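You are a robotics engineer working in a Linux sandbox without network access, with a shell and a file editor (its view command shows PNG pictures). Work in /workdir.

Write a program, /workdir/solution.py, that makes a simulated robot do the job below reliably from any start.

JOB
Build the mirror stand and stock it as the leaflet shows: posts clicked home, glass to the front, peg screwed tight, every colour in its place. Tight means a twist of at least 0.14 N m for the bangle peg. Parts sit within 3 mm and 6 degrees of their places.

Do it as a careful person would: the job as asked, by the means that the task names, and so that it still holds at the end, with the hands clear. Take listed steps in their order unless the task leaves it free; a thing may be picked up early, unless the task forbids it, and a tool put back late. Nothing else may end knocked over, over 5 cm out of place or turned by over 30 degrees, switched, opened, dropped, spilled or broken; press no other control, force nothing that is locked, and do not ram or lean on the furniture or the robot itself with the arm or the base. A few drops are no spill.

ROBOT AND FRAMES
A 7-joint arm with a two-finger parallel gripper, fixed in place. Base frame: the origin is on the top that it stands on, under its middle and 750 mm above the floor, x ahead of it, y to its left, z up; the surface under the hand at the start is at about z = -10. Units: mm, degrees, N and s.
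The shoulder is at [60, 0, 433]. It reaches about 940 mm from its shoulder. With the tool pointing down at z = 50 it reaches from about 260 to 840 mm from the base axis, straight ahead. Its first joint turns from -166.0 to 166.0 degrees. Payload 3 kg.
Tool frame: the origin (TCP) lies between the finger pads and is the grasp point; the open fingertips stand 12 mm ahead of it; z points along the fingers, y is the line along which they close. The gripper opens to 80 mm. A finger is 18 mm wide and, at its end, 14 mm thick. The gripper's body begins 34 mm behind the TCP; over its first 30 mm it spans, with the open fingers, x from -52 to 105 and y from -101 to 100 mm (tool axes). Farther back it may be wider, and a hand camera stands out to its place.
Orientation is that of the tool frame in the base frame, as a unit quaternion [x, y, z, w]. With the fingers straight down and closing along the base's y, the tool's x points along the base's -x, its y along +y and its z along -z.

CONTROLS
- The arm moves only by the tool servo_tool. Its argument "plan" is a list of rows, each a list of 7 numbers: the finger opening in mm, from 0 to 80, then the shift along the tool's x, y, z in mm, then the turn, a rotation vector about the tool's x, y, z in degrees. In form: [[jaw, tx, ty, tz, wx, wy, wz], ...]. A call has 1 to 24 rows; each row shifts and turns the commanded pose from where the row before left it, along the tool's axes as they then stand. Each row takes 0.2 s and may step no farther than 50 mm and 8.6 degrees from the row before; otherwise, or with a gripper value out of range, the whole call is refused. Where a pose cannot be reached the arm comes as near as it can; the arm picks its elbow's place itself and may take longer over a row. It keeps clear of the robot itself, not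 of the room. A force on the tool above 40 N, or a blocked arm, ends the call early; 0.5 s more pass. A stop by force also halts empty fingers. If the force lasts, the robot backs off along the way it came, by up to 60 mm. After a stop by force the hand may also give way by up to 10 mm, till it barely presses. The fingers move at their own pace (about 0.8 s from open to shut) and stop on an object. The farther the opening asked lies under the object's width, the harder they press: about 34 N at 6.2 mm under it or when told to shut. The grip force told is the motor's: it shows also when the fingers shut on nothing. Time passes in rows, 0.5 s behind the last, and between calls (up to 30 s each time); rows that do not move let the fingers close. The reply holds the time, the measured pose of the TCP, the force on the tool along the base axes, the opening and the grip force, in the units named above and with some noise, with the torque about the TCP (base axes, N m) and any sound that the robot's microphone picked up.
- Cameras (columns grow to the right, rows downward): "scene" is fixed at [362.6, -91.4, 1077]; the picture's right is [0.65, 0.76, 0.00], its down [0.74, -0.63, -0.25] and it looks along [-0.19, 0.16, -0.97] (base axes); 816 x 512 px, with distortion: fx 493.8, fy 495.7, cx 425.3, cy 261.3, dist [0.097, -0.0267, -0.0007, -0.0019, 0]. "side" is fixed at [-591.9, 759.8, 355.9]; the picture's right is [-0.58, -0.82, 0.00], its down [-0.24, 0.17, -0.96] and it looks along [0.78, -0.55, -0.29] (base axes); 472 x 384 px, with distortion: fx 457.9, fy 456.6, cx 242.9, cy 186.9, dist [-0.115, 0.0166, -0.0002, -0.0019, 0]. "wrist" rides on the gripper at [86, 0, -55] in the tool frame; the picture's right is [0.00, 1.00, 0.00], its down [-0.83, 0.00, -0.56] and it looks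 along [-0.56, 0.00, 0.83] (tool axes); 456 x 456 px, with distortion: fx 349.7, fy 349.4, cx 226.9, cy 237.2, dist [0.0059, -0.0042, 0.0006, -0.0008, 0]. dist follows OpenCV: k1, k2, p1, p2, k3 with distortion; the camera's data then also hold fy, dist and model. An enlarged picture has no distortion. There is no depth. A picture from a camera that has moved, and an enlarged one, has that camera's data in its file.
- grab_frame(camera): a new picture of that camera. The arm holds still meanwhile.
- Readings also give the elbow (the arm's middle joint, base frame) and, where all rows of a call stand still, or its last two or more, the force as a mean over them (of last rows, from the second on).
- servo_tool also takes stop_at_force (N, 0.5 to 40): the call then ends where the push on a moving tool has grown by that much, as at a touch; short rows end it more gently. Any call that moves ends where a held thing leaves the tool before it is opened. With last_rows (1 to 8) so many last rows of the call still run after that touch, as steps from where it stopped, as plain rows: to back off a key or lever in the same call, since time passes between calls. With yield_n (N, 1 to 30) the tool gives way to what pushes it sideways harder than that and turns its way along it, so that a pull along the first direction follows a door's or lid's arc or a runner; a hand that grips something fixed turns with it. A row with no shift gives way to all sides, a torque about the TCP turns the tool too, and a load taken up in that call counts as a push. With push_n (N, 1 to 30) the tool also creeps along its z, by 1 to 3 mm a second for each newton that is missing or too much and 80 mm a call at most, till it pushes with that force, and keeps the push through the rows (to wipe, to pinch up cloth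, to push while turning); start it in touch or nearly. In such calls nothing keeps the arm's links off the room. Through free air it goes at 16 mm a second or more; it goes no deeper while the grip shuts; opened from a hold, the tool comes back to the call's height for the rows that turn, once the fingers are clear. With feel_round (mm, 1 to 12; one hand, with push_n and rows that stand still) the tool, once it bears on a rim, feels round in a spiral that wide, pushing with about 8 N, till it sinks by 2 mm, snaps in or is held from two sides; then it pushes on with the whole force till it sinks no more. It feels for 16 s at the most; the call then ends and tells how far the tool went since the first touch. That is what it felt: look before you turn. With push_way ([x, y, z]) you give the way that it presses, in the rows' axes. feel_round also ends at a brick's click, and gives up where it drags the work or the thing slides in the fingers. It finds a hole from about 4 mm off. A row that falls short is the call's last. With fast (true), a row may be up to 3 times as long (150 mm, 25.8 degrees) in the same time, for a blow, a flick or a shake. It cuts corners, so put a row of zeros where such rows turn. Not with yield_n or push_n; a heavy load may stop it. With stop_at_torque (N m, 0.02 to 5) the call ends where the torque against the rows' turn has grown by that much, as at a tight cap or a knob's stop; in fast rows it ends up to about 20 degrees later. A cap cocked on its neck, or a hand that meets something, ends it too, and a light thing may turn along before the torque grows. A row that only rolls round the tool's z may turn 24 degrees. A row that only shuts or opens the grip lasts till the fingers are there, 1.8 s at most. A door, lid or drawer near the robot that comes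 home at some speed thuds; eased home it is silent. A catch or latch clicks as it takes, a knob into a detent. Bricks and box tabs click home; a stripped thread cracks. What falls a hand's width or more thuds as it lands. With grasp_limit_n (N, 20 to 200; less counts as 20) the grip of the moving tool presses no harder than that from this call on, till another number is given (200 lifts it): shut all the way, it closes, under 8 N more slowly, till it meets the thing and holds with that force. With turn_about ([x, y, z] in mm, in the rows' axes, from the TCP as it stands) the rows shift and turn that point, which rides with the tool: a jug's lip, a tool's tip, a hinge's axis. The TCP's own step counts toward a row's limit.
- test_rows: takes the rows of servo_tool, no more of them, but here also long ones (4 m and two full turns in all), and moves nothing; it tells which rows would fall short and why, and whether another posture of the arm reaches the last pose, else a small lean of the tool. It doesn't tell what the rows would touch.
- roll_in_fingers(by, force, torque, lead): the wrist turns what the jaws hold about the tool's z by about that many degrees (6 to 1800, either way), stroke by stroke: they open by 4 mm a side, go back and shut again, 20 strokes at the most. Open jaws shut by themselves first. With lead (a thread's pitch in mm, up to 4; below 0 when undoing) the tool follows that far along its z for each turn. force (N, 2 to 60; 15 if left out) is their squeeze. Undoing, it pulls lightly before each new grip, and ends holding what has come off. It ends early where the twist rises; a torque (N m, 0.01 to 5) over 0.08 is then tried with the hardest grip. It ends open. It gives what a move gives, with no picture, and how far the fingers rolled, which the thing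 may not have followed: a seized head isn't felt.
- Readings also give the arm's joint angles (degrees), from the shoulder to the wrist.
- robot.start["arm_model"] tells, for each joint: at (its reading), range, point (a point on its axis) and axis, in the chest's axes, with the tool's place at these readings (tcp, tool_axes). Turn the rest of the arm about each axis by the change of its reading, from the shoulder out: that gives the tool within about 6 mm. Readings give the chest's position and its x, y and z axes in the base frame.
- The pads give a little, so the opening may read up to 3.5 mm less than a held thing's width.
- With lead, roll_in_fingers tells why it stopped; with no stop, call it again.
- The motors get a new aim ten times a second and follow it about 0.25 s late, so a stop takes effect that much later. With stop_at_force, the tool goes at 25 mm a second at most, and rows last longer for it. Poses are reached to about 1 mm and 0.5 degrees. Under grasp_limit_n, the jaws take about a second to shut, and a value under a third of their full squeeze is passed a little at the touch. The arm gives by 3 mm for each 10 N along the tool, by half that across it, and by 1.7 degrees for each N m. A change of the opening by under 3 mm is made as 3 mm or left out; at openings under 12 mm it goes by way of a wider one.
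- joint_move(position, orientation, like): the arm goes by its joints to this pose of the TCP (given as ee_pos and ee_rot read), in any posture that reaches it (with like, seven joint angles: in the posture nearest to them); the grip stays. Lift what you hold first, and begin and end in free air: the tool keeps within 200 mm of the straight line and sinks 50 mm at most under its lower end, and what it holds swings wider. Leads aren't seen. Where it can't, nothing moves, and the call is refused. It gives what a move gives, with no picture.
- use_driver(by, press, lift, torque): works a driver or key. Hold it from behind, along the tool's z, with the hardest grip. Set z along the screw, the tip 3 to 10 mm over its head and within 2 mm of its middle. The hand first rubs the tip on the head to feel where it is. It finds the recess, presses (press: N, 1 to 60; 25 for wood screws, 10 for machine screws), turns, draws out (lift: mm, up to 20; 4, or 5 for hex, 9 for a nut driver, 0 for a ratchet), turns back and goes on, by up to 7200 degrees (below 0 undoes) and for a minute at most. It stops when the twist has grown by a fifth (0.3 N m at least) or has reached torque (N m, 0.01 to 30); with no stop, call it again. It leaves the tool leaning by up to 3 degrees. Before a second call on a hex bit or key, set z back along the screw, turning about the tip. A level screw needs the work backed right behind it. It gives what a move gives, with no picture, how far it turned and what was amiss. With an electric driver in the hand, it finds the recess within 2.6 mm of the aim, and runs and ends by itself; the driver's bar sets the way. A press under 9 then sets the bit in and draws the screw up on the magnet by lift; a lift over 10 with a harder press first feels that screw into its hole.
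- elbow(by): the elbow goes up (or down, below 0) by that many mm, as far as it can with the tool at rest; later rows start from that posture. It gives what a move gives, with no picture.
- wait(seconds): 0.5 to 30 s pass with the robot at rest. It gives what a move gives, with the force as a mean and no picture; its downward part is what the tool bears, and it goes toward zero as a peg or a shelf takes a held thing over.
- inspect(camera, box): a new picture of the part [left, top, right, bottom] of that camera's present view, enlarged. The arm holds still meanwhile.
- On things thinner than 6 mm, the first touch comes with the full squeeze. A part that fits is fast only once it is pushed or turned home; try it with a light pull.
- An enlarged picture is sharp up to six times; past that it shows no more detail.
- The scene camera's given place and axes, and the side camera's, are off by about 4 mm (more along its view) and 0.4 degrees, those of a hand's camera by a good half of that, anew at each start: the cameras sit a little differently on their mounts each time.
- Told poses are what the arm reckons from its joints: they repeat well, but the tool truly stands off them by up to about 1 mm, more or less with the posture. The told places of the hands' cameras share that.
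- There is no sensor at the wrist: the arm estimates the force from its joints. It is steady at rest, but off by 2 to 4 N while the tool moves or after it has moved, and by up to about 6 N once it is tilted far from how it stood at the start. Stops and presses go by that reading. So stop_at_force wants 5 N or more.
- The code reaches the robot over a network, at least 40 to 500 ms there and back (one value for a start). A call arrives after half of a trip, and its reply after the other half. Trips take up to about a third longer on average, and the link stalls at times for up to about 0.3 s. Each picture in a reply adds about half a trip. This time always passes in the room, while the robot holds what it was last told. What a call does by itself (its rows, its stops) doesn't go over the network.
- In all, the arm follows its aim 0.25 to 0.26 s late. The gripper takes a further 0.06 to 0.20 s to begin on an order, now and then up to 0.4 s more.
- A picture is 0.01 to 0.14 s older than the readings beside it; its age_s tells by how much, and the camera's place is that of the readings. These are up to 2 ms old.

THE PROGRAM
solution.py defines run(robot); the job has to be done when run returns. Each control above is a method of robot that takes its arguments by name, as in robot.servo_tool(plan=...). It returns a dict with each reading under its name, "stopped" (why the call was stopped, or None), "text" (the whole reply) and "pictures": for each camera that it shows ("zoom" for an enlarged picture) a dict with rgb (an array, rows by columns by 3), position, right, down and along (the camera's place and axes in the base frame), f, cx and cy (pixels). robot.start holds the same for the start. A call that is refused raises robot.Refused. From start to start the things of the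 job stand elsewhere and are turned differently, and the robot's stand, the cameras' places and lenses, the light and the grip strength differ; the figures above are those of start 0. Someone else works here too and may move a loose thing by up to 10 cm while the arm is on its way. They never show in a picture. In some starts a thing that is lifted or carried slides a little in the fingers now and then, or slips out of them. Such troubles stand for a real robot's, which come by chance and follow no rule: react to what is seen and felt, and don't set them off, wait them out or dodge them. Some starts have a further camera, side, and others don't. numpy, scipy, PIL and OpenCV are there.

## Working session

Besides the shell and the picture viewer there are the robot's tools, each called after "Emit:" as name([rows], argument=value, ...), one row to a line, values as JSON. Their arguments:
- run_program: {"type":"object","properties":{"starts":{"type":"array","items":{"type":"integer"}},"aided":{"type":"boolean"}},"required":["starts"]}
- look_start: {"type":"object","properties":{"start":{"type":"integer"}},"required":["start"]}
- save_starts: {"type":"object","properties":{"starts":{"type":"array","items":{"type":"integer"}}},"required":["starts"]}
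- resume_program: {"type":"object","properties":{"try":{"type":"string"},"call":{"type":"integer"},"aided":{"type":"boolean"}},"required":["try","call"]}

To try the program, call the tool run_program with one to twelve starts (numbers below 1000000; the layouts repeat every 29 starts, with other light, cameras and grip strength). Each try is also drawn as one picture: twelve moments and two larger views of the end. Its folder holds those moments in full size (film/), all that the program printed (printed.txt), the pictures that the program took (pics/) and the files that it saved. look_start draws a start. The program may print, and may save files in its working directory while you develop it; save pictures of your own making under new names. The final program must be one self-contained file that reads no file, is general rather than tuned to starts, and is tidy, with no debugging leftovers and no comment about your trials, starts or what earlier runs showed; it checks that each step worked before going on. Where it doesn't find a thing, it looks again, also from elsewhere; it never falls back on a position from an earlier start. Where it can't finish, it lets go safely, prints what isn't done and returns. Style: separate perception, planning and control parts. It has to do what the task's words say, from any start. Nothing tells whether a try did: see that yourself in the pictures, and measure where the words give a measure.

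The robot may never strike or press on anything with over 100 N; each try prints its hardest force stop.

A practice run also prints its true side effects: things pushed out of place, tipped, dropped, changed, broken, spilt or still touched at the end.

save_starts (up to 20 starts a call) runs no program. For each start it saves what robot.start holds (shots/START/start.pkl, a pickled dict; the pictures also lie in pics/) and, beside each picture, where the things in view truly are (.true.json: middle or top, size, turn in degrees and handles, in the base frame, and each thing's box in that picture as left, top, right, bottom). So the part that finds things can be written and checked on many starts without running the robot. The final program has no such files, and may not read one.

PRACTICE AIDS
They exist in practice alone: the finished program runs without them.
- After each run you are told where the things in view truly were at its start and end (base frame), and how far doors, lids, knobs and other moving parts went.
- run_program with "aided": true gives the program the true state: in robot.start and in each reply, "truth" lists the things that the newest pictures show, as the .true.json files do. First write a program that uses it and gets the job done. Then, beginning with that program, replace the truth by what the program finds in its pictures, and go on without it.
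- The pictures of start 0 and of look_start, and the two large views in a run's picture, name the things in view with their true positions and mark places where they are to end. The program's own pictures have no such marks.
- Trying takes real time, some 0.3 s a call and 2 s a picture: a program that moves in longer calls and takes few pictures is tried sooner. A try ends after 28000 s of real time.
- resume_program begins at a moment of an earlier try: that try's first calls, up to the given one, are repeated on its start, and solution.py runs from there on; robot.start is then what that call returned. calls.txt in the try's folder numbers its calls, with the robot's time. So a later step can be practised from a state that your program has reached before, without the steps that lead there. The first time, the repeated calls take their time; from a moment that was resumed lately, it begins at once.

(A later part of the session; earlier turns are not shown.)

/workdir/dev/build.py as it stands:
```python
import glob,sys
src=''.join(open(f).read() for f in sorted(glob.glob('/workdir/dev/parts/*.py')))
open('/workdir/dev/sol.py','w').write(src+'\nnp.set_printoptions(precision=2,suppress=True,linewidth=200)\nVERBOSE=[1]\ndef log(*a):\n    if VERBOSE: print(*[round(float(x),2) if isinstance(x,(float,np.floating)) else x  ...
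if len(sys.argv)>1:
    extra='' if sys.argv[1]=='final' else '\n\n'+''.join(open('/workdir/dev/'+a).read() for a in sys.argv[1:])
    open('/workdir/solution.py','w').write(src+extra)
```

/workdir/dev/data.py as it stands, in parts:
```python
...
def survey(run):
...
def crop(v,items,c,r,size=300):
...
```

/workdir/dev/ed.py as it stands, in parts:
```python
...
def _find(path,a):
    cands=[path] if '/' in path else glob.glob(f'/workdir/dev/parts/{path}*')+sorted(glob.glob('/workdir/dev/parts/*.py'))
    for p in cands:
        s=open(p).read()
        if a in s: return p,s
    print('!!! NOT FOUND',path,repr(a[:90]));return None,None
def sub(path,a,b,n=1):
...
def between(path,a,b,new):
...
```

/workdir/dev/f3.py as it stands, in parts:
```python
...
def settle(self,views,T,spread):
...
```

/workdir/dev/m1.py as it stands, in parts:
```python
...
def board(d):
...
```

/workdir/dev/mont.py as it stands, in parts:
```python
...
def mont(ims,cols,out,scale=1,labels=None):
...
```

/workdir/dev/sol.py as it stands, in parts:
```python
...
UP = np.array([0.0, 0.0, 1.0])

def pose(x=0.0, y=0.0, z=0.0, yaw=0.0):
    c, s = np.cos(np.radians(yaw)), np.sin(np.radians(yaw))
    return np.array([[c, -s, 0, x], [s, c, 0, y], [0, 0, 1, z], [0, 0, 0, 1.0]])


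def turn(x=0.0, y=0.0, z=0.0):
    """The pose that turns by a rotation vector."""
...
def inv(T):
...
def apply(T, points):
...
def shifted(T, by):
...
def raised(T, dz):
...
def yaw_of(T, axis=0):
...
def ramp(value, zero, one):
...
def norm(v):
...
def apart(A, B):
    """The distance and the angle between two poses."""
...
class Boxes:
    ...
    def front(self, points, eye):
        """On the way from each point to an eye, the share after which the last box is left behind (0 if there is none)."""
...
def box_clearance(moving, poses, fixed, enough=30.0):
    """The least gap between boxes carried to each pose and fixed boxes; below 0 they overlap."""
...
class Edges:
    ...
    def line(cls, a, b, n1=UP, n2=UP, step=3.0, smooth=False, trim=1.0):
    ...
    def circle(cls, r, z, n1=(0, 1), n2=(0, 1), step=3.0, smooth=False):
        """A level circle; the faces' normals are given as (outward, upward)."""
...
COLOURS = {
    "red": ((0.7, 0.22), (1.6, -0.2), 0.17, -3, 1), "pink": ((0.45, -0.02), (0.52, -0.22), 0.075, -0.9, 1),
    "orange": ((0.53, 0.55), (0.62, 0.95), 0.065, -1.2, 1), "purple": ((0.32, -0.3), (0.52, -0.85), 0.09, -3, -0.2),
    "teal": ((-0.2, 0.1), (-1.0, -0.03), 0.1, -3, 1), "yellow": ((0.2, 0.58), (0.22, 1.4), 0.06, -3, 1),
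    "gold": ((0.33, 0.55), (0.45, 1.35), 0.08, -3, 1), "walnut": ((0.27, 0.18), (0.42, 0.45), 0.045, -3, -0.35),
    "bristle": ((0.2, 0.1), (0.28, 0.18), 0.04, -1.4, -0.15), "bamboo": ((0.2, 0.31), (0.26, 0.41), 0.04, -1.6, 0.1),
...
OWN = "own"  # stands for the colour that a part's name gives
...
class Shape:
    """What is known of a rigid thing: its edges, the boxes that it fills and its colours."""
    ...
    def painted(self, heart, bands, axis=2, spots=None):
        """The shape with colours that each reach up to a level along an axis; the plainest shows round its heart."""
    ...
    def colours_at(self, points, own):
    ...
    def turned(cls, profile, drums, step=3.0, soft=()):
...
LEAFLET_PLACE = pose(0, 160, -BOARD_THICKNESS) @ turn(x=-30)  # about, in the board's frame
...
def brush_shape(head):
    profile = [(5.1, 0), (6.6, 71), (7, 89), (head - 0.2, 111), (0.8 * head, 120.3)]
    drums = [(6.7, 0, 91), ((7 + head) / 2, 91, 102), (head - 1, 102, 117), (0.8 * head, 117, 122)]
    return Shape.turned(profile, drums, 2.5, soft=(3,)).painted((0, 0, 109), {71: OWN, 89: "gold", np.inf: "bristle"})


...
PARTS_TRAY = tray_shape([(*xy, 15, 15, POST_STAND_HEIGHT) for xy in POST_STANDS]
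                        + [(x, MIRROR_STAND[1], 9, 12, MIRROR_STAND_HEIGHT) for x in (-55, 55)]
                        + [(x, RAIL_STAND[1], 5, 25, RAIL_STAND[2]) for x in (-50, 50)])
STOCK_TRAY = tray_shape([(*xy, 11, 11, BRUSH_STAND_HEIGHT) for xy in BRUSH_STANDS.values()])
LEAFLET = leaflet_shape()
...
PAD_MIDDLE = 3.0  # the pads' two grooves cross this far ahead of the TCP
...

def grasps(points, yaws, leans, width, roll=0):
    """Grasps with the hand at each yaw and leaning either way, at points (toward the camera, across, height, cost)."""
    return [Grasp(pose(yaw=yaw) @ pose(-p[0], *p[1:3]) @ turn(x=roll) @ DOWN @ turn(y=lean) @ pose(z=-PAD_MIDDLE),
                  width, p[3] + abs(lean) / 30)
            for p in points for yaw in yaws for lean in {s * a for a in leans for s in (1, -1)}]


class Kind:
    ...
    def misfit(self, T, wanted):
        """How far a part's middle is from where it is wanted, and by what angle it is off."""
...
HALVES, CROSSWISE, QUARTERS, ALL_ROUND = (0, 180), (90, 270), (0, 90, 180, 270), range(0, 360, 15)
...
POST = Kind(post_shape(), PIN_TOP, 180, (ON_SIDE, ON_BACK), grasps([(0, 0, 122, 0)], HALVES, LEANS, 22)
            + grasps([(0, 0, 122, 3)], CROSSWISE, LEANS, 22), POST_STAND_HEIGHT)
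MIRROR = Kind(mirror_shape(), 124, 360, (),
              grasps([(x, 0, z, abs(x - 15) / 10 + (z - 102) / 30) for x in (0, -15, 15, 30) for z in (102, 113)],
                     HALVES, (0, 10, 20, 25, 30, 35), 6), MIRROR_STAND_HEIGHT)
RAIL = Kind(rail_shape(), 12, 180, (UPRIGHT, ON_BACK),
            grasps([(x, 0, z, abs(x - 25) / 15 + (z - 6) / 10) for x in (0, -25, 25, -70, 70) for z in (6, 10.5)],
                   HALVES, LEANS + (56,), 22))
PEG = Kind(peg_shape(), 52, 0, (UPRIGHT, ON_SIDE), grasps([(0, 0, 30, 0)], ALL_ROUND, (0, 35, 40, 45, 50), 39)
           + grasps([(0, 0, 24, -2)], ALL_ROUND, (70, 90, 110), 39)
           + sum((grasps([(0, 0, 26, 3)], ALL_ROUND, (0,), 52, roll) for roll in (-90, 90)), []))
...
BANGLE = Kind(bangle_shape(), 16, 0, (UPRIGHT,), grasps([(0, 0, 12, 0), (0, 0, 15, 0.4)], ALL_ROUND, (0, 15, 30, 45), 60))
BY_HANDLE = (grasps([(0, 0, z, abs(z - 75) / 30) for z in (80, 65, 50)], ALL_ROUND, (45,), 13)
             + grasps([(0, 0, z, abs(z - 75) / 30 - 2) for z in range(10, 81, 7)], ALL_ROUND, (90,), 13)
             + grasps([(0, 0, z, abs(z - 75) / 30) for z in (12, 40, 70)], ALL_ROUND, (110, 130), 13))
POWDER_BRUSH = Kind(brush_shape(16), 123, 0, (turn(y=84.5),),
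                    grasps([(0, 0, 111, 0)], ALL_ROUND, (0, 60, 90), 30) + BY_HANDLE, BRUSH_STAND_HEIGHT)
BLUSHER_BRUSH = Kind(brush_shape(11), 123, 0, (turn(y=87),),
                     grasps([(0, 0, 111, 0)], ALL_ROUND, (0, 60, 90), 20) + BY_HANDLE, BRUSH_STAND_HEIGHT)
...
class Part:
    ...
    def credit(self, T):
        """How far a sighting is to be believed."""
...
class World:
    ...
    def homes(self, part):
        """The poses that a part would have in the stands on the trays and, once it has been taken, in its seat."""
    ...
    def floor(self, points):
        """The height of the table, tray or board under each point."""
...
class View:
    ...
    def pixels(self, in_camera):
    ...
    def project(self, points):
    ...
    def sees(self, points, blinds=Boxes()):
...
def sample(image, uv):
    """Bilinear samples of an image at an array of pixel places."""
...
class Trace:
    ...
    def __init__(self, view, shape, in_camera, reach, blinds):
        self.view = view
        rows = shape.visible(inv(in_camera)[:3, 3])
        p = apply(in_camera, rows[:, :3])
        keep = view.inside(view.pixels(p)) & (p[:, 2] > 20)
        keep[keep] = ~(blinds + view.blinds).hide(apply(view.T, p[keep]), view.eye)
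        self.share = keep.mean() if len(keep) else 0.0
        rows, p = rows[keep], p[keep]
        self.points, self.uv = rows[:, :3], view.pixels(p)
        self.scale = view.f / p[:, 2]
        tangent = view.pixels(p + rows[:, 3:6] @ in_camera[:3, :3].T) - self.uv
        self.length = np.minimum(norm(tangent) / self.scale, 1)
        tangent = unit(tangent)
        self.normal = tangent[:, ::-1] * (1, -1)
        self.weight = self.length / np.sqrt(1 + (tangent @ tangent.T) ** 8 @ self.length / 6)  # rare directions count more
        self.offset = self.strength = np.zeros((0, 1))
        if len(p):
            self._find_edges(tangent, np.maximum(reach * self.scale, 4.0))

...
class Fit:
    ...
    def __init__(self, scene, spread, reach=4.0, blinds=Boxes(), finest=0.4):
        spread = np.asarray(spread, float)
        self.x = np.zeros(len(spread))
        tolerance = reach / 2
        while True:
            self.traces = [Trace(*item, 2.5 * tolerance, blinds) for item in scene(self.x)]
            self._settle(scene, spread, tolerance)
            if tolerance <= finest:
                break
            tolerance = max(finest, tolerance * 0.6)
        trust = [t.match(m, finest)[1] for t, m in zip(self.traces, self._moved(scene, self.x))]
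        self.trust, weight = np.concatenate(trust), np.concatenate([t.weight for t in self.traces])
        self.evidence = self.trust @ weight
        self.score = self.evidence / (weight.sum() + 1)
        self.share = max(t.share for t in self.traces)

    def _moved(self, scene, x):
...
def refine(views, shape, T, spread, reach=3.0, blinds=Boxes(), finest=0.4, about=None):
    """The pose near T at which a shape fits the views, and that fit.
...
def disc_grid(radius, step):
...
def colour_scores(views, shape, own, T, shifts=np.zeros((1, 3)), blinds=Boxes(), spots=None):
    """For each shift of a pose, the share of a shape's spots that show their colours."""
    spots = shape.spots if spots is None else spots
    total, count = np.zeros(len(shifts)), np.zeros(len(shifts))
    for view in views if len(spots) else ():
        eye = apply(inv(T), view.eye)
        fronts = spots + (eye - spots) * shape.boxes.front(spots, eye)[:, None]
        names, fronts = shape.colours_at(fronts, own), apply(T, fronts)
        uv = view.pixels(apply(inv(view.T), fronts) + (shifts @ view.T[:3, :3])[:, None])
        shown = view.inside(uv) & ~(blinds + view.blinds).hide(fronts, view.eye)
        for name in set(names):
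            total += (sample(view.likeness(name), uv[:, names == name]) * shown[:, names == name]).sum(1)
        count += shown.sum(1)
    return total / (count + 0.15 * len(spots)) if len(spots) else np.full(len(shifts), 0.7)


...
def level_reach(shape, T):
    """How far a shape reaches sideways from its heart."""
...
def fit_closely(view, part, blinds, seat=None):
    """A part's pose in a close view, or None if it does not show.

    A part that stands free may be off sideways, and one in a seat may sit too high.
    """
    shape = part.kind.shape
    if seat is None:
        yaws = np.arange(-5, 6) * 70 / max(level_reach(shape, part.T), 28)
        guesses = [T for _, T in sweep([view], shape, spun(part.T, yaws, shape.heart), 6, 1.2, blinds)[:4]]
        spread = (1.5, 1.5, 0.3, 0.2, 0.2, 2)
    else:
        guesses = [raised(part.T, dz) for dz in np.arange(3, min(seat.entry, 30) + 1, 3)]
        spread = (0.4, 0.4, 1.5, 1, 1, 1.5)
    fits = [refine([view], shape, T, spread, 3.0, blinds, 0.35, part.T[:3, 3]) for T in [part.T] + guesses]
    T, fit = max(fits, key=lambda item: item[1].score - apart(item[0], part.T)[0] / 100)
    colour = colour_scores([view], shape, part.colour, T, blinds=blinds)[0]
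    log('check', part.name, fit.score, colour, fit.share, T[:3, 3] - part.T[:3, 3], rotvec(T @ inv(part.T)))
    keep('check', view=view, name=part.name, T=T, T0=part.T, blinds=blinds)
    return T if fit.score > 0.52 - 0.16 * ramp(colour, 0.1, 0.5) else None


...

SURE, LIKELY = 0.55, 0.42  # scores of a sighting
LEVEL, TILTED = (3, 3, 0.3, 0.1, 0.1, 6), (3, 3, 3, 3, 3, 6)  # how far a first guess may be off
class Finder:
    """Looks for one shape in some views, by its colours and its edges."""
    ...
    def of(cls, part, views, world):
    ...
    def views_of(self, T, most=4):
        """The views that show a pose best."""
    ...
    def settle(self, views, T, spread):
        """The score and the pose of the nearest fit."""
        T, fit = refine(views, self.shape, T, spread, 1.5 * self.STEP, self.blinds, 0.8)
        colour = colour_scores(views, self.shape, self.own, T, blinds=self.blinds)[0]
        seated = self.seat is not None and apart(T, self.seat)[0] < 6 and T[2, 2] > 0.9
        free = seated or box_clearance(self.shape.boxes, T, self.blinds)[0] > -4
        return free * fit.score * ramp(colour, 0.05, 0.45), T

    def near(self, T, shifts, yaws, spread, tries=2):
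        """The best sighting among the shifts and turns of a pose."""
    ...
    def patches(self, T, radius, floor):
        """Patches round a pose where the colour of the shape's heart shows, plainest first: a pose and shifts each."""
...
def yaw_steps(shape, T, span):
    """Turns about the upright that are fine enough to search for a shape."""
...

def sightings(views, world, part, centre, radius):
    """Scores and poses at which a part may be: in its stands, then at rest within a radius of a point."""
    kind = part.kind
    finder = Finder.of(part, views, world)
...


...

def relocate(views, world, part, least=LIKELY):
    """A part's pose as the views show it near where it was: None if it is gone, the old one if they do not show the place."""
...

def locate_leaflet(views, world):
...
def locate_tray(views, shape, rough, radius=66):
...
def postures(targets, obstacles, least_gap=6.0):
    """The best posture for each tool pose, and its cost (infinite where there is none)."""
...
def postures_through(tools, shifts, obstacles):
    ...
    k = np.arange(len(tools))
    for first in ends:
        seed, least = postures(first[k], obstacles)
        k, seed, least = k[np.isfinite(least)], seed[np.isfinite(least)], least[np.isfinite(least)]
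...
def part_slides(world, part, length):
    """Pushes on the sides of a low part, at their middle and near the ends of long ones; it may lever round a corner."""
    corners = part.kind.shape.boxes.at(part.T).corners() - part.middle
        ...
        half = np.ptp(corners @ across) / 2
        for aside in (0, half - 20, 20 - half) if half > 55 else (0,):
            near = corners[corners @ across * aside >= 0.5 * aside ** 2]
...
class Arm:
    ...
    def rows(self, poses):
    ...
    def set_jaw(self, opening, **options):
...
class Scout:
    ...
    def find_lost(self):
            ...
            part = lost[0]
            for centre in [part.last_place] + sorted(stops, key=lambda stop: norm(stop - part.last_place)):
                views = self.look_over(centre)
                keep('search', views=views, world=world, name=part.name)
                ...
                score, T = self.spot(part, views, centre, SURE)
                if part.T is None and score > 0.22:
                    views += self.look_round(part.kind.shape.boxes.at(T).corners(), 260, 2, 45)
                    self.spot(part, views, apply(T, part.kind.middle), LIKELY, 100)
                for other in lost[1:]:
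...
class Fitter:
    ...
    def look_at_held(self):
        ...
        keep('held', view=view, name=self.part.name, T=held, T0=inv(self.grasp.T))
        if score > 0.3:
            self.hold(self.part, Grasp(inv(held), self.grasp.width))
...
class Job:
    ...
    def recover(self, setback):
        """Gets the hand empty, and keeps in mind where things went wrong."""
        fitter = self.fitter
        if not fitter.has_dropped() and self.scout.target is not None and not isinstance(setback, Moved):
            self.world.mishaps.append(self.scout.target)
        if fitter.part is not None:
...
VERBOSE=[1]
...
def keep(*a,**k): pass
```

```bash
cd /workdir/dev && cat > f8.py <<'EOF'
from data import *
import sys
out={}
for r in open('/tmp/surveys').read().split():
    try: V,W,tr=survey(r)
    except StopIteration: continue
    R=pickle.load(open(f'/tmp/f4_{r}.pkl','rb'))
    for n,p in W.parts.items():
        c=[x for x in R if x[1]==n and x[4]<4 and x[5]<8];sh=p.kind.shape
        if not c or not len(sh.spots): continue
        T=max(c,key=lambda x:x[3])[6]
        for view in Finder.of(p,V,W).views_of(T):
            eye=apply(inv(T),view.eye);fr=sh.spots+(eye-sh.spots)*sh.boxes.front(sh.spots,eye)[:,None]
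            names=sh.colours_at(fr,p.colour);fr=apply(T,fr);uv=view.project(fr);ok=view.sees(fr)
            for k in set(names):
                m=(names==k)&ok
                if m.sum()>3: out.setdefault(str(k),[]).append((r,n,np.median(sample(view.colour,uv[m]),0)-view.white,view.white))
pickle.dump(out,open('/tmp/col.pkl','wb'))
EOF
python3 f8.py; cat > f9.py <<'EOF'
from data import *
out=pickle.load(open('/tmp/col.pkl','rb'))
im=np.full((900,1000,3),255,np.uint8);P=lambda c:(int(400+c[0]*330),int(570-c[1]*330))
cols=dict(red=(0,0,255),pink=(200,120,255),orange=(0,140,255),purple=(160,0,120),teal=(160,160,0),yellow=(0,220,220),gold=(0,130,0),walnut=(20,50,100),bristle=(255,0,0),cream=(150,150,150),white=(255,200,0),black=(0,0,0),bamboo=(0,255,0))
for k,(a,b,w,*_) in COLOURS.items():
    o=im.copy();cv2.line(o,P(a),P(b),cols[k],int(2*1.4*w*330));im=cv2.addWeighted(im,.85,o,.15,0)
for k,v in out.items():
    if k in cols:
        for r,n,c,w in v: cv2.circle(im,P(c[1:]),2,cols[k],-1)
        print(k,np.nanpercentile([c[0] for _,_,c,_ in v],[0,5,50,95,100]),COLOURS[k][3:])
cv2.imwrite('/tmp/a.png',im)
EOF
python3 f9.py
```

```text
walnut [-1.81 -1.59 -0.98 -0.7   0.36] (-3, -0.35)
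cream [-0.64 -0.23 -0.01  0.14  0.26] (-1.1, 1)
red [-1.2  -1.12 -0.93 -0.69 -0.49] (-3, 1)
gold [-1.53 -1.38 -1.07 -0.45 -0.04] (-3, 1)
pink [-0.67 -0.5  -0.16 -0.02  0.16] (-0.9, 1)
orange [-1.1  -0.87 -0.52 -0.31 -0.19] (-1.2, 1)
purple [-1.12 -0.88 -0.69 -0.57 -0.5 ] (-3, -0.2)
teal [-1.03 -0.84 -0.58 -0.23  0.02] (-3, 1)
white [-0.9  -0.61 -0.1   0.26  0.45] (-0.7, 1)
yellow [-0.92 -0.69 -0.36 -0.05  0.18] (-3, 1)
bristle [-1.14 -0.92 -0.66 -0.37 -0.04] (-1.4, -0.15)
```

View /tmp/a.png

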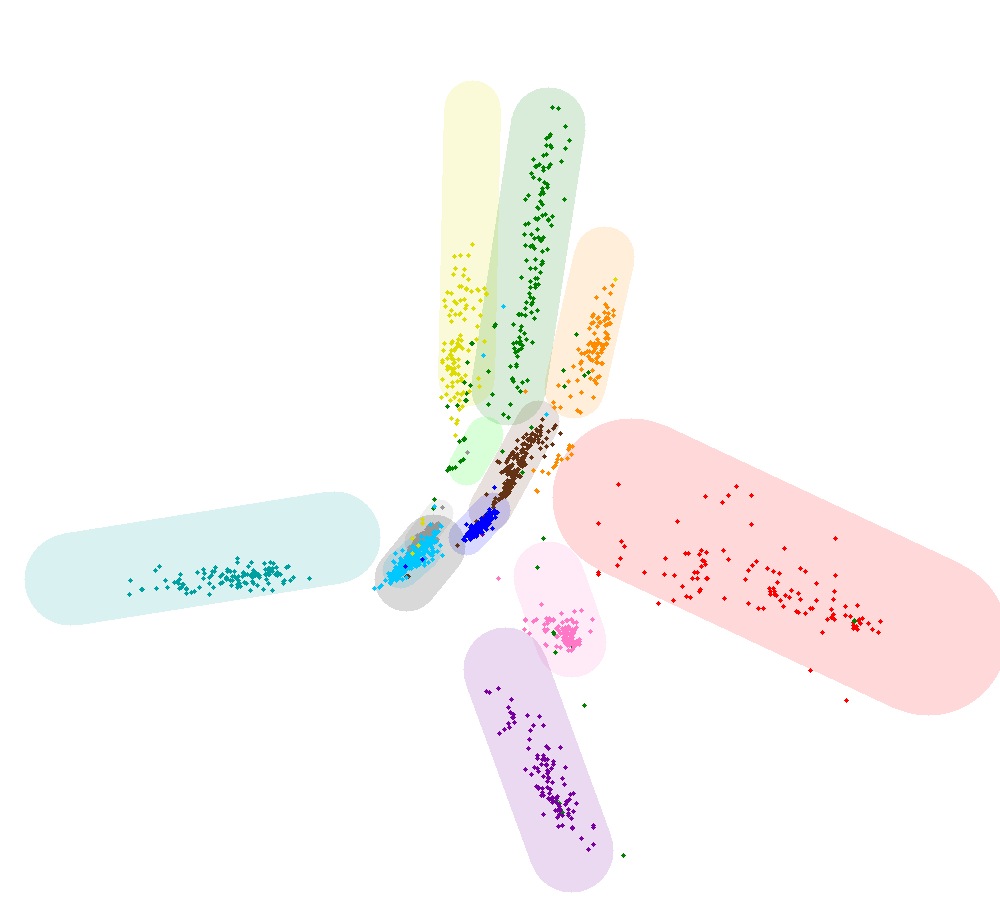

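```bash
cd /workdir/dev && python3 - <<'EOF'
from ed import *
sub('20','"red": ((0.7, 0.22), (1.6, -0.2)','"red": ((0.75, 0.12), (1.6, -0.2)')
sub('20','"orange": ((0.53, 0.55), (0.62, 0.95), 0.065, -1.2, 1)','"orange": ((0.5, 0.35), (0.64, 0.95), 0.06, -0.95, 1)')
sub('20','''    return Shape.turned(profile, drums, 2.5, soft=(3,)).painted((0, 0, 109), {71: OWN, 89: "gold", np.inf: "bristle"})''',
'''    shape = Shape.turned(profile, drums, 2.5, soft=(3,)).painted((0, 0, 109), {71: OWN, 89: "gold", np.inf: "bristle"})
    shape.spots[1::2] = np.outer(4 + np.arange(len(shape.spots) // 2) * 25 % 64, UP)
    return shape''')
sub('30','''        self.points, self.uv = rows[:, :3], view.pixels(p)
''','''        self.points, self.uv = rows[:, :3], view.pixels(p)
        thirds = 2.99 * (self.points - shape.edges.points.min(0)) / np.ptp(shape.edges.points, axis=0).max()
        self.groups = np.array([abs(rows[:, 3:6]).argmax(1), thirds[:, np.ptp(shape.edges.points, axis=0).argmax()]], int)
''')
sub('30','''        self.trust, weight = np.concatenate(trust), np.concatenate([t.weight for t in self.traces])
        self.evidence = self.trust @ weight
        self.score = self.evidence / (weight.sum() + 1)
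        self.share = max(t.share for t in self.traces)
''','''        self.trust, self.weight = np.concatenate(trust), np.concatenate([t.weight for t in self.traces])
        self.evidence = self.trust @ self.weight
        self.score = self.evidence / (self.weight.sum() + 1)

    @property
    def strict_score(self):
        """A score that also wants edges in each direction and along the shape's whole length."""
        members = np.hstack([t.groups for t in self.traces])[:, None] == np.arange(3)[:, None]
        weakest = ((members @ (self.trust * self.weight) + 0.7) / (members @ self.weight + 1)).min(1)
        return np.mean([self.score, *np.minimum(weakest, self.score)])
''')
sub('30','''        self.share = keep.mean() if len(keep) else 0.0
''','')
sub('30','fit.score, colour, fit.share,','fit.score, colour,')
sub('30','np.full(len(shifts), 0.7)','np.full(len(shifts), 0.8)')
sub('34','SURE, LIKELY = 0.55, 0.42  #','CERTAIN, SURE, LIKELY = 0.66, 0.57, 0.45  #')
sub('34','return free * fit.score * ramp(colour, 0.05, 0.45), T','return free * (fit.strict_score + 0.2 * (colour - 0.8)) * ramp(colour, 0.05, 0.35), T')
between('34','def sightings(','def relocate(','''def come_to_rest(finder, world, attitude, score, T):
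    """A sighting checked against what bears the part: it rests level, unless a rim is under it."""
    shape, fixtures = finder.shape, world.fixtures()
    middle = shape.edges.points.mean(0)
    level = pose(yaw=yaw_of(T @ inv(attitude))) @ attitude
    level = raised(shifted(level, (apply(T, middle) - apply(level, middle)) * (1, 1, 0)), world.floor(apply(T, [middle]))[0])
    on_rim = box_clearance(shape.boxes, level, fixtures)[0] < -2.5
    options = [(score - (0.03 if on_rim else 0.12), T), finder.settle(finder.views_of(T) or finder.views, level, LEVEL)]
    return max(((score * ramp(box_clearance(shape.boxes, T, fixtures)[0], -16, -4), T) for score, T in options), key=first)


def sightings(views, world, part, centre, radius):
    """Scores and poses at which a part may be: in its stands, then at rest within a radius of a point."""
    kind = part.kind
    finder = Finder.of(part, views, world)
    at_home = [finder.near(home, disc_grid(4, 2), (0,), (1.5, 1.5, 0.3, 0.8, 0.8, 1.5)) for home in world.homes(part)]
    for score, T in sorted(at_home, key=first, reverse=True):
        yield 1.15 * score, T
    for attitude in kind.attitudes:
        start = shifted(attitude, (centre - apply(attitude, kind.shape.heart)) * (1, 1, 0))
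        span = (0 if kind.round else kind.turns.step) if attitude[2, 2] > 0.9 else 360
        for T, shifts in finder.patches(start, radius, world.floor):
            score, T = finder.near(T, shifts, yaw_steps(kind.shape, T, span), TILTED)
            if score > 0.25:
                score, T = come_to_rest(finder, world, attitude, score, T)
                yield score * part.credit(T) - 0.03 * (attitude is not kind.attitudes[0]), T


def locate(views, world, part, centre, radius):
    """The first certain sighting of a part, or else the best."""
    best = (0.0, None)
    for sighting in sightings(views, world, part, centre, radius):
        best = max(best, sighting, key=first)
        if best[0] > CERTAIN:
            break
    return best


''')
sub('34','def relocate(views, world, part, least=LIKELY)','def relocate(views, world, part, least=0.38)')
import re,glob
for f in glob.glob('parts/*.py'):
    s=open(f).read();s=re.sub(r'key=lambda (\w+): \1\[0\]([,)])',r'key=first\2',s);s=s.replace('for first in ends:','for lead in ends:').replace('postures(first[k]','postures(lead[k]');open(f,'w').write(s)
sub('10','def pose(','''def first(items):
    return items[0]


def pose(''')
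sub('62','''            for centre in [part.last_place] + sorted(stops, key=lambda stop: norm(stop - part.last_place)):
''','''            centres = [part.last_place] + sorted(stops, key=lambda stop: norm(stop - part.last_place))
            for least, centre in itertools.product((SURE, LIKELY), centres):
''')
sub('62','score > 0.22:','score > 0.3:')
sub('62','apply(T, part.kind.middle), LIKELY, 100)','apply(T, part.kind.middle), least, 100)')
sub('20','''def grasps(points, yaws, leans, width, roll=0):''','''def grasps(points, yaws, leans, width, roll=0, depth=PAD_MIDDLE):''')
sub('20','turn(y=lean) @ pose(z=-PAD_MIDDLE)','turn(y=lean) @ pose(z=-depth)')
between('20','BY_HANDLE = ','POWDER_BRUSH = ','''BY_HANDLE = (grasps([(0, 0, z, abs(z - 75) / 30) for z in (80, 65, 50)], ALL_ROUND, (45,), 13)
             + grasps([(0, 0, z, abs(z - 75) / 30 - 2) for z in range(45, 81, 7)], ALL_ROUND, (90,), 13)
             + grasps([(0, 0, 70, 0.2)], ALL_ROUND, (110, 130), 13)
             + [grasp for lean in (90, 110, 130)  # the thin end lies so low that only the fingertips get at it
                for grasp in grasps([(0, 0, z, -z / 30) for z in (10, 20, 35)], ALL_ROUND, (lean,), 11, depth=lean / 10 - 2)])
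''')
sub('54','''        for aside in (0, half - 20, 20 - half) if half > 55 else (0,):''','''        for aside in (half - 20, 20 - half) * int(half > 55) + (0,) * (not part.kind.round or part.kind.height < 100):''')
sub('54','''    """Pushes on the sides of a low part, at their middle and near the ends of long ones; it may lever round a corner."""''','''    """Pushes near the ends of a low part's long sides and, but for brushes, at their middle; it may lever round a corner."""''')
sub('70','''        fitter = self.fitter
''','''        fitter = self.fitter
        self.arm.set_jaw(self.arm.jaw)
''')
EOF
python3 build.py; cat > f1.py <<'EOF'
from data import *
import sys,time
VERBOSE.clear()
for s in sys.argv[1:]:
    try: V,W,tr=survey(s)
    except StopIteration: continue
    t0=time.time()
    sc,W.leaflet=locate_leaflet(V[:-6],W);o=f'{s} L{sc:.2f}'
    sc,W.stock_tray=locate_tray(V[-6:-3],STOCK_TRAY,W.stock_tray);o+=f' S{sc:.2f}'
    sc,W.parts_tray=locate_tray(V[-3:],PARTS_TRAY,W.parts_tray);o+=f' P{sc:.2f}'
    for n,p in W.parts.items():
        tray=W.parts_tray if p.kind in (POST,MIRROR,RAIL,PEG) else W.stock_tray
        sc,T=locate(V,W,p,tray[:3,3],330)
        if sc>SURE: p.T=T
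        if T is None: o+=f' {n[:9]} NONE |';continue
        if 'post' in n: n=min(('first post','second post'),key=lambda n:apart(T,tr[n])[0])
        d=norm(apply(T,p.kind.middle)-apply(tr[n],p.kind.middle));a=p.kind.misfit(T,tr[n])[1]
        if tr[n][2,2]<.5: a=min(a,180-a)
        if sc<.62 or d>3 or a>4: o+=f' {n[:3]+n.split()[-1][:2]} {sc:.2f}'+(f' !!{d:.0f}mm {a:.0f}d' if d>3 or a>4 else '')+' |'
    print(o,f'{time.time()-t0:.0f}s',flush=True)
EOF
export OMP_NUM_THREADS=1 OPENBLAS_NUM_THREADS=1; cat /tmp/surveys | xargs -n 4 -P 2 python3 f1.py 2>&1 | tail -40
```

```text
26.0 L0.72 S0.68 P0.63 redli 0.62 | pinli 0.62 | 14s
26.22 L0.75 S0.65 P0.63 orali 0.58 | 20s
26.13 L0.74 S0.75 P0.61 12s
26.25 L0.63 S0.65 P0.62 bruho 0.62 | 21s
26.2 L0.72 S0.66 P0.51 21s
26.20 L0.69 S0.60 P0.51 13s
26.28 L0.75 S0.64 P0.59 21s
26.35 L0.68 S0.67 P0.70 blabr 0.75 !!2mm 11d | 18s
27.1 L0.67 S0.61 P0.58 mirmi 0.60 | 20s
26.4 L0.71 S0.65 P0.63 11s
27.10 L0.71 S0.70 P0.56 redli 0.65 !!1mm 5d | 22s
27.17 L0.78 S0.67 P0.63 24s
26.5 L0.70 S0.53 P0.60 mirmi 0.61 | redli 0.63 !!1mm 4d | orali 0.58 | purli 0.60 | yelpo 0.60 | whibr 0.57 | 41s
27.2 L0.76 S0.61 P0.59 orali 0.73 !!1mm 5d | 23s
27.3 L0.22 S0.64 P0.66 12s
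26.7 L0.70 S0.66 P0.60 topra 0.43 !!7mm 1d | redli 0.60 !!1mm 5d | 36s
30.0 L0.75 S0.72 P0.65 10s
30.12 L0.66 S0.69 P0.62 orali 0.54 | 14s
27.7 L0.79 S0.68 P0.61 mirmi 0.59 | topra 0.40 !!7mm 2d | 34s
30.13 L0.77 S0.72 P0.67 9s
30.20 L0.78 S0.60 P0.54 15s
30.35 L0.77 S0.66 P0.58 blabr 0.73 !!1mm 11d | 17s
27.8 L0.76 S0.62 P0.66 redli 0.50 !!1mm 5d | purli 0.51 | 35s
32.25 L0.76 S0.66 P0.61 17s
32.28 L0.69 S0.69 P0.66 17s
30.36 L0.79 S0.68 P0.60 topra 0.39 !!239mm 82d | purli 0.73 !!1mm 4d | 35s
32.0 L0.76 S0.72 P0.66 10s
32.35 L0.77 S0.66 P0.58 blabr 0.73 !!1mm 11d | 17s
32.20 L0.78 S0.59 P0.54 15s
32.4 L0.73 S0.68 P0.66 16s
32.42 L0.79 S0.76 P0.55 9s
32.36 L0.79 S0.68 P0.59 topra 0.41 !!266mm 83d | 34s
```

```bash
cd /workdir/dev && grep -h leaflet ../runs/027_start3/printed.txt | head -3; cat > d6.py <<'EOF'
from data import *
ims=[]
for r in ('32.36','27.7'):
    V,W,tr=survey(r);p=W.parts['top rail'];F=Finder.of(p,V,W);T=tr[p.name]
    for dz in (0,3,-3):
        s,S=F.settle(F.views_of(T),raised(T,dz),TILTED);print(r,s,S[:3,3]-T[:3,3],S[:3,2],box_clearance(RAIL.shape.boxes,S,W.fixtures()),T[2,3]-W.table)
    print([(round(s,2),None if S is None else round(apart(S,T)[0])) for s,S in sightings(V,W,p,W.parts_tray[:3,3],330)])
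    ims+=[crop(v,[(RAIL.shape,S)],T[:3,3],130,400) for v in (F.views_of(T)*2)[:2]]
V,W,tr=survey('27.3');ims+=[cv2.resize(v.rgb[...,::-1],(400,400)) for v in V[-8:-6]]
mont(ims,3,'/tmp/a.png')
EOF
python3 d6.py | sed 's/np.float64//g'
```

```text
[31] leaflet 0.85
32.36 0.770768191464601 [ 0.49  0.52 -0.91] [-0.05 -0.04  1.  ] [-1.43] 6.2355376301011525
32.36 0.7706759794996934 [ 0.45  0.54 -0.89] [-0.04 -0.04  1.  ] [-1.41] 6.2355376301011525
32.36 0.7803500037386099 [ 0.45  0.55 -0.96] [-0.04 -0.04  1.  ] [-1.41] 6.2355376301011525
[(0.0, None), ((0.24), 314), ((0.41), 266), ((0.37), 246), ((0.35), 272), ((0.36), 70), ((0.37), 287), ((0.36), 254), ((0.38), 283), ((0.18), 31), ((-0.03), 248)]
27.7 0.7927203921973416 [ 0.59  0.31 -1.54] [-0.07 -0.02  1.  ] [-1.89] 6.642216345718348
27.7 0.7911059701974583 [ 0.64  0.3  -1.52] [-0.07 -0.02  1.  ] [-1.89] 6.642216345718348
27.7 0.7881975170785427 [ 0.6   0.31 -1.55] [-0.07 -0.01  1.  ] [-1.9] 6.642216345718348
[(0.0, None), ((0.28), 257), ((0.31), 228), ((0.4), 7), ((0.29), 228), ((0.38), 49), ((0.34), 282), ((0.2), 11), ((0.22), 206), ((0.31), 217), ((-0.03), 201)]
```

View /tmp/a.png

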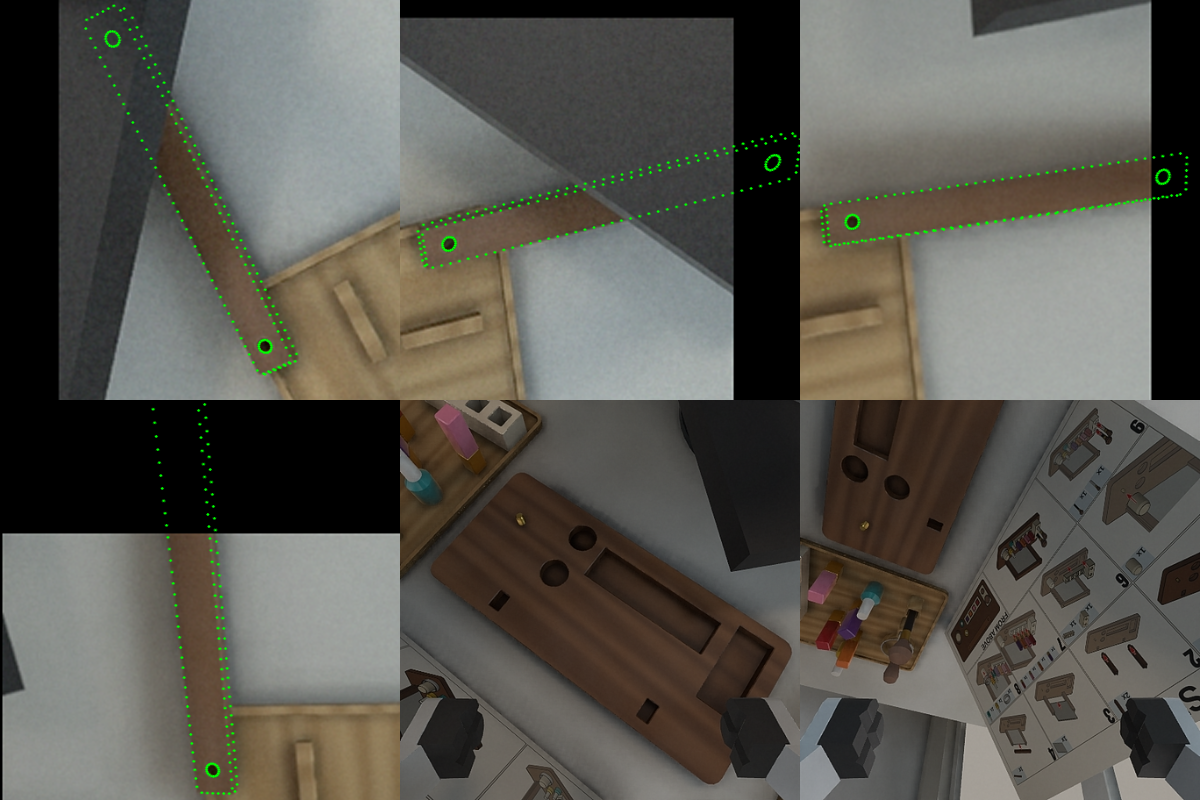

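```bash
cd /workdir/dev && python3 - <<'EOF'
from ed import *
between('34','    on_rim = box_clearance','    return max(((score','''    options = [(score - 0.12, T), finder.settle(finder.views_of(T) or finder.views, level, LEVEL)]
    if box_clearance(shape.boxes, level, fixtures)[0] < -2.5:
        again = finder.near(raised(level, 5), disc_grid(level_reach(shape, T) / 2, 3), np.arange(-4, 5, 2), TILTED, 3)
        options += [(score - 0.03, T) for score, T in ((score, T), again) if score]
''')
EOF
python3 build.py; cat >> d6.py <<'EOF'
V=V[:-6];F=Finder(V,LEAFLET);print(len(V))
for T,sh in F.patches(W.board@LEAFLET_PLACE,220,lambda p:0.):
    s,T=F.near(T,sh,np.arange(-15,16,3.),(4,4,0,0,0,3))
    if T is not None: fit=refine(F.views_of(T),LEAFLET,T,[.01]*6,2,finest=.8)[1];print(s,apply(inv(W.board),T[:3,3]),fit.score,fit.strict_score,colour_scores(F.views_of(T),LEAFLET,None,T))
print(apply(inv(W.board),W.leaflet[:3,3]),[(v.white,v.cast) for v in V[-2:]])
EOF
python3 d6.py | sed 's/np.float64//g' | grep -v "^32\|^27"
```

```text
[(0.0, None), ((0.31), 293), ((0.41), 266), ((0.37), 246), ((0.35), 272), ((0.38), 69), ((0.37), 287), ((0.36), 254), ((0.38), 283), ((0.23), 37), ((-0.03), 248)]
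[(0.0, None), ((0.28), 257), ((0.31), 228), ((0.76), 2), ((0.29), 228), ((0.38), 49), ((0.34), 282), ((0.25), 5), ((0.22), 206), ((0.31), 217), ((-0.03), 201)]
7
0.24163618664142528 [-79.39 -50.96 -21.  ] 0.28989691354053243 0.27835440215530155 [0.65]
0.3592097829794528 [-28.91 -85.78 -21.  ] 0.40202342943351715 0.3848200432895644 [0.52]
0.2354849686842128 [ 22.09  19.86 -21.  ] 0.27484763816071195 0.27484763816071195 [0.57]
0.23063121723827656 [ 23.96 -78.88 -21.  ] 0.3279814355737062 0.2663878804523598 [0.4]
0.22481684910191463 [-30.2  166.35 -21.  ] 0.45011156864350554 0.4399379483248064 [0.25]
[ 85.56 136.82 -21.  ] [(array([4.53, 0.01, 0.04], dtype=float32), None), (array([4.57, 0.01, 0.04], dtype=float32), None)]
```

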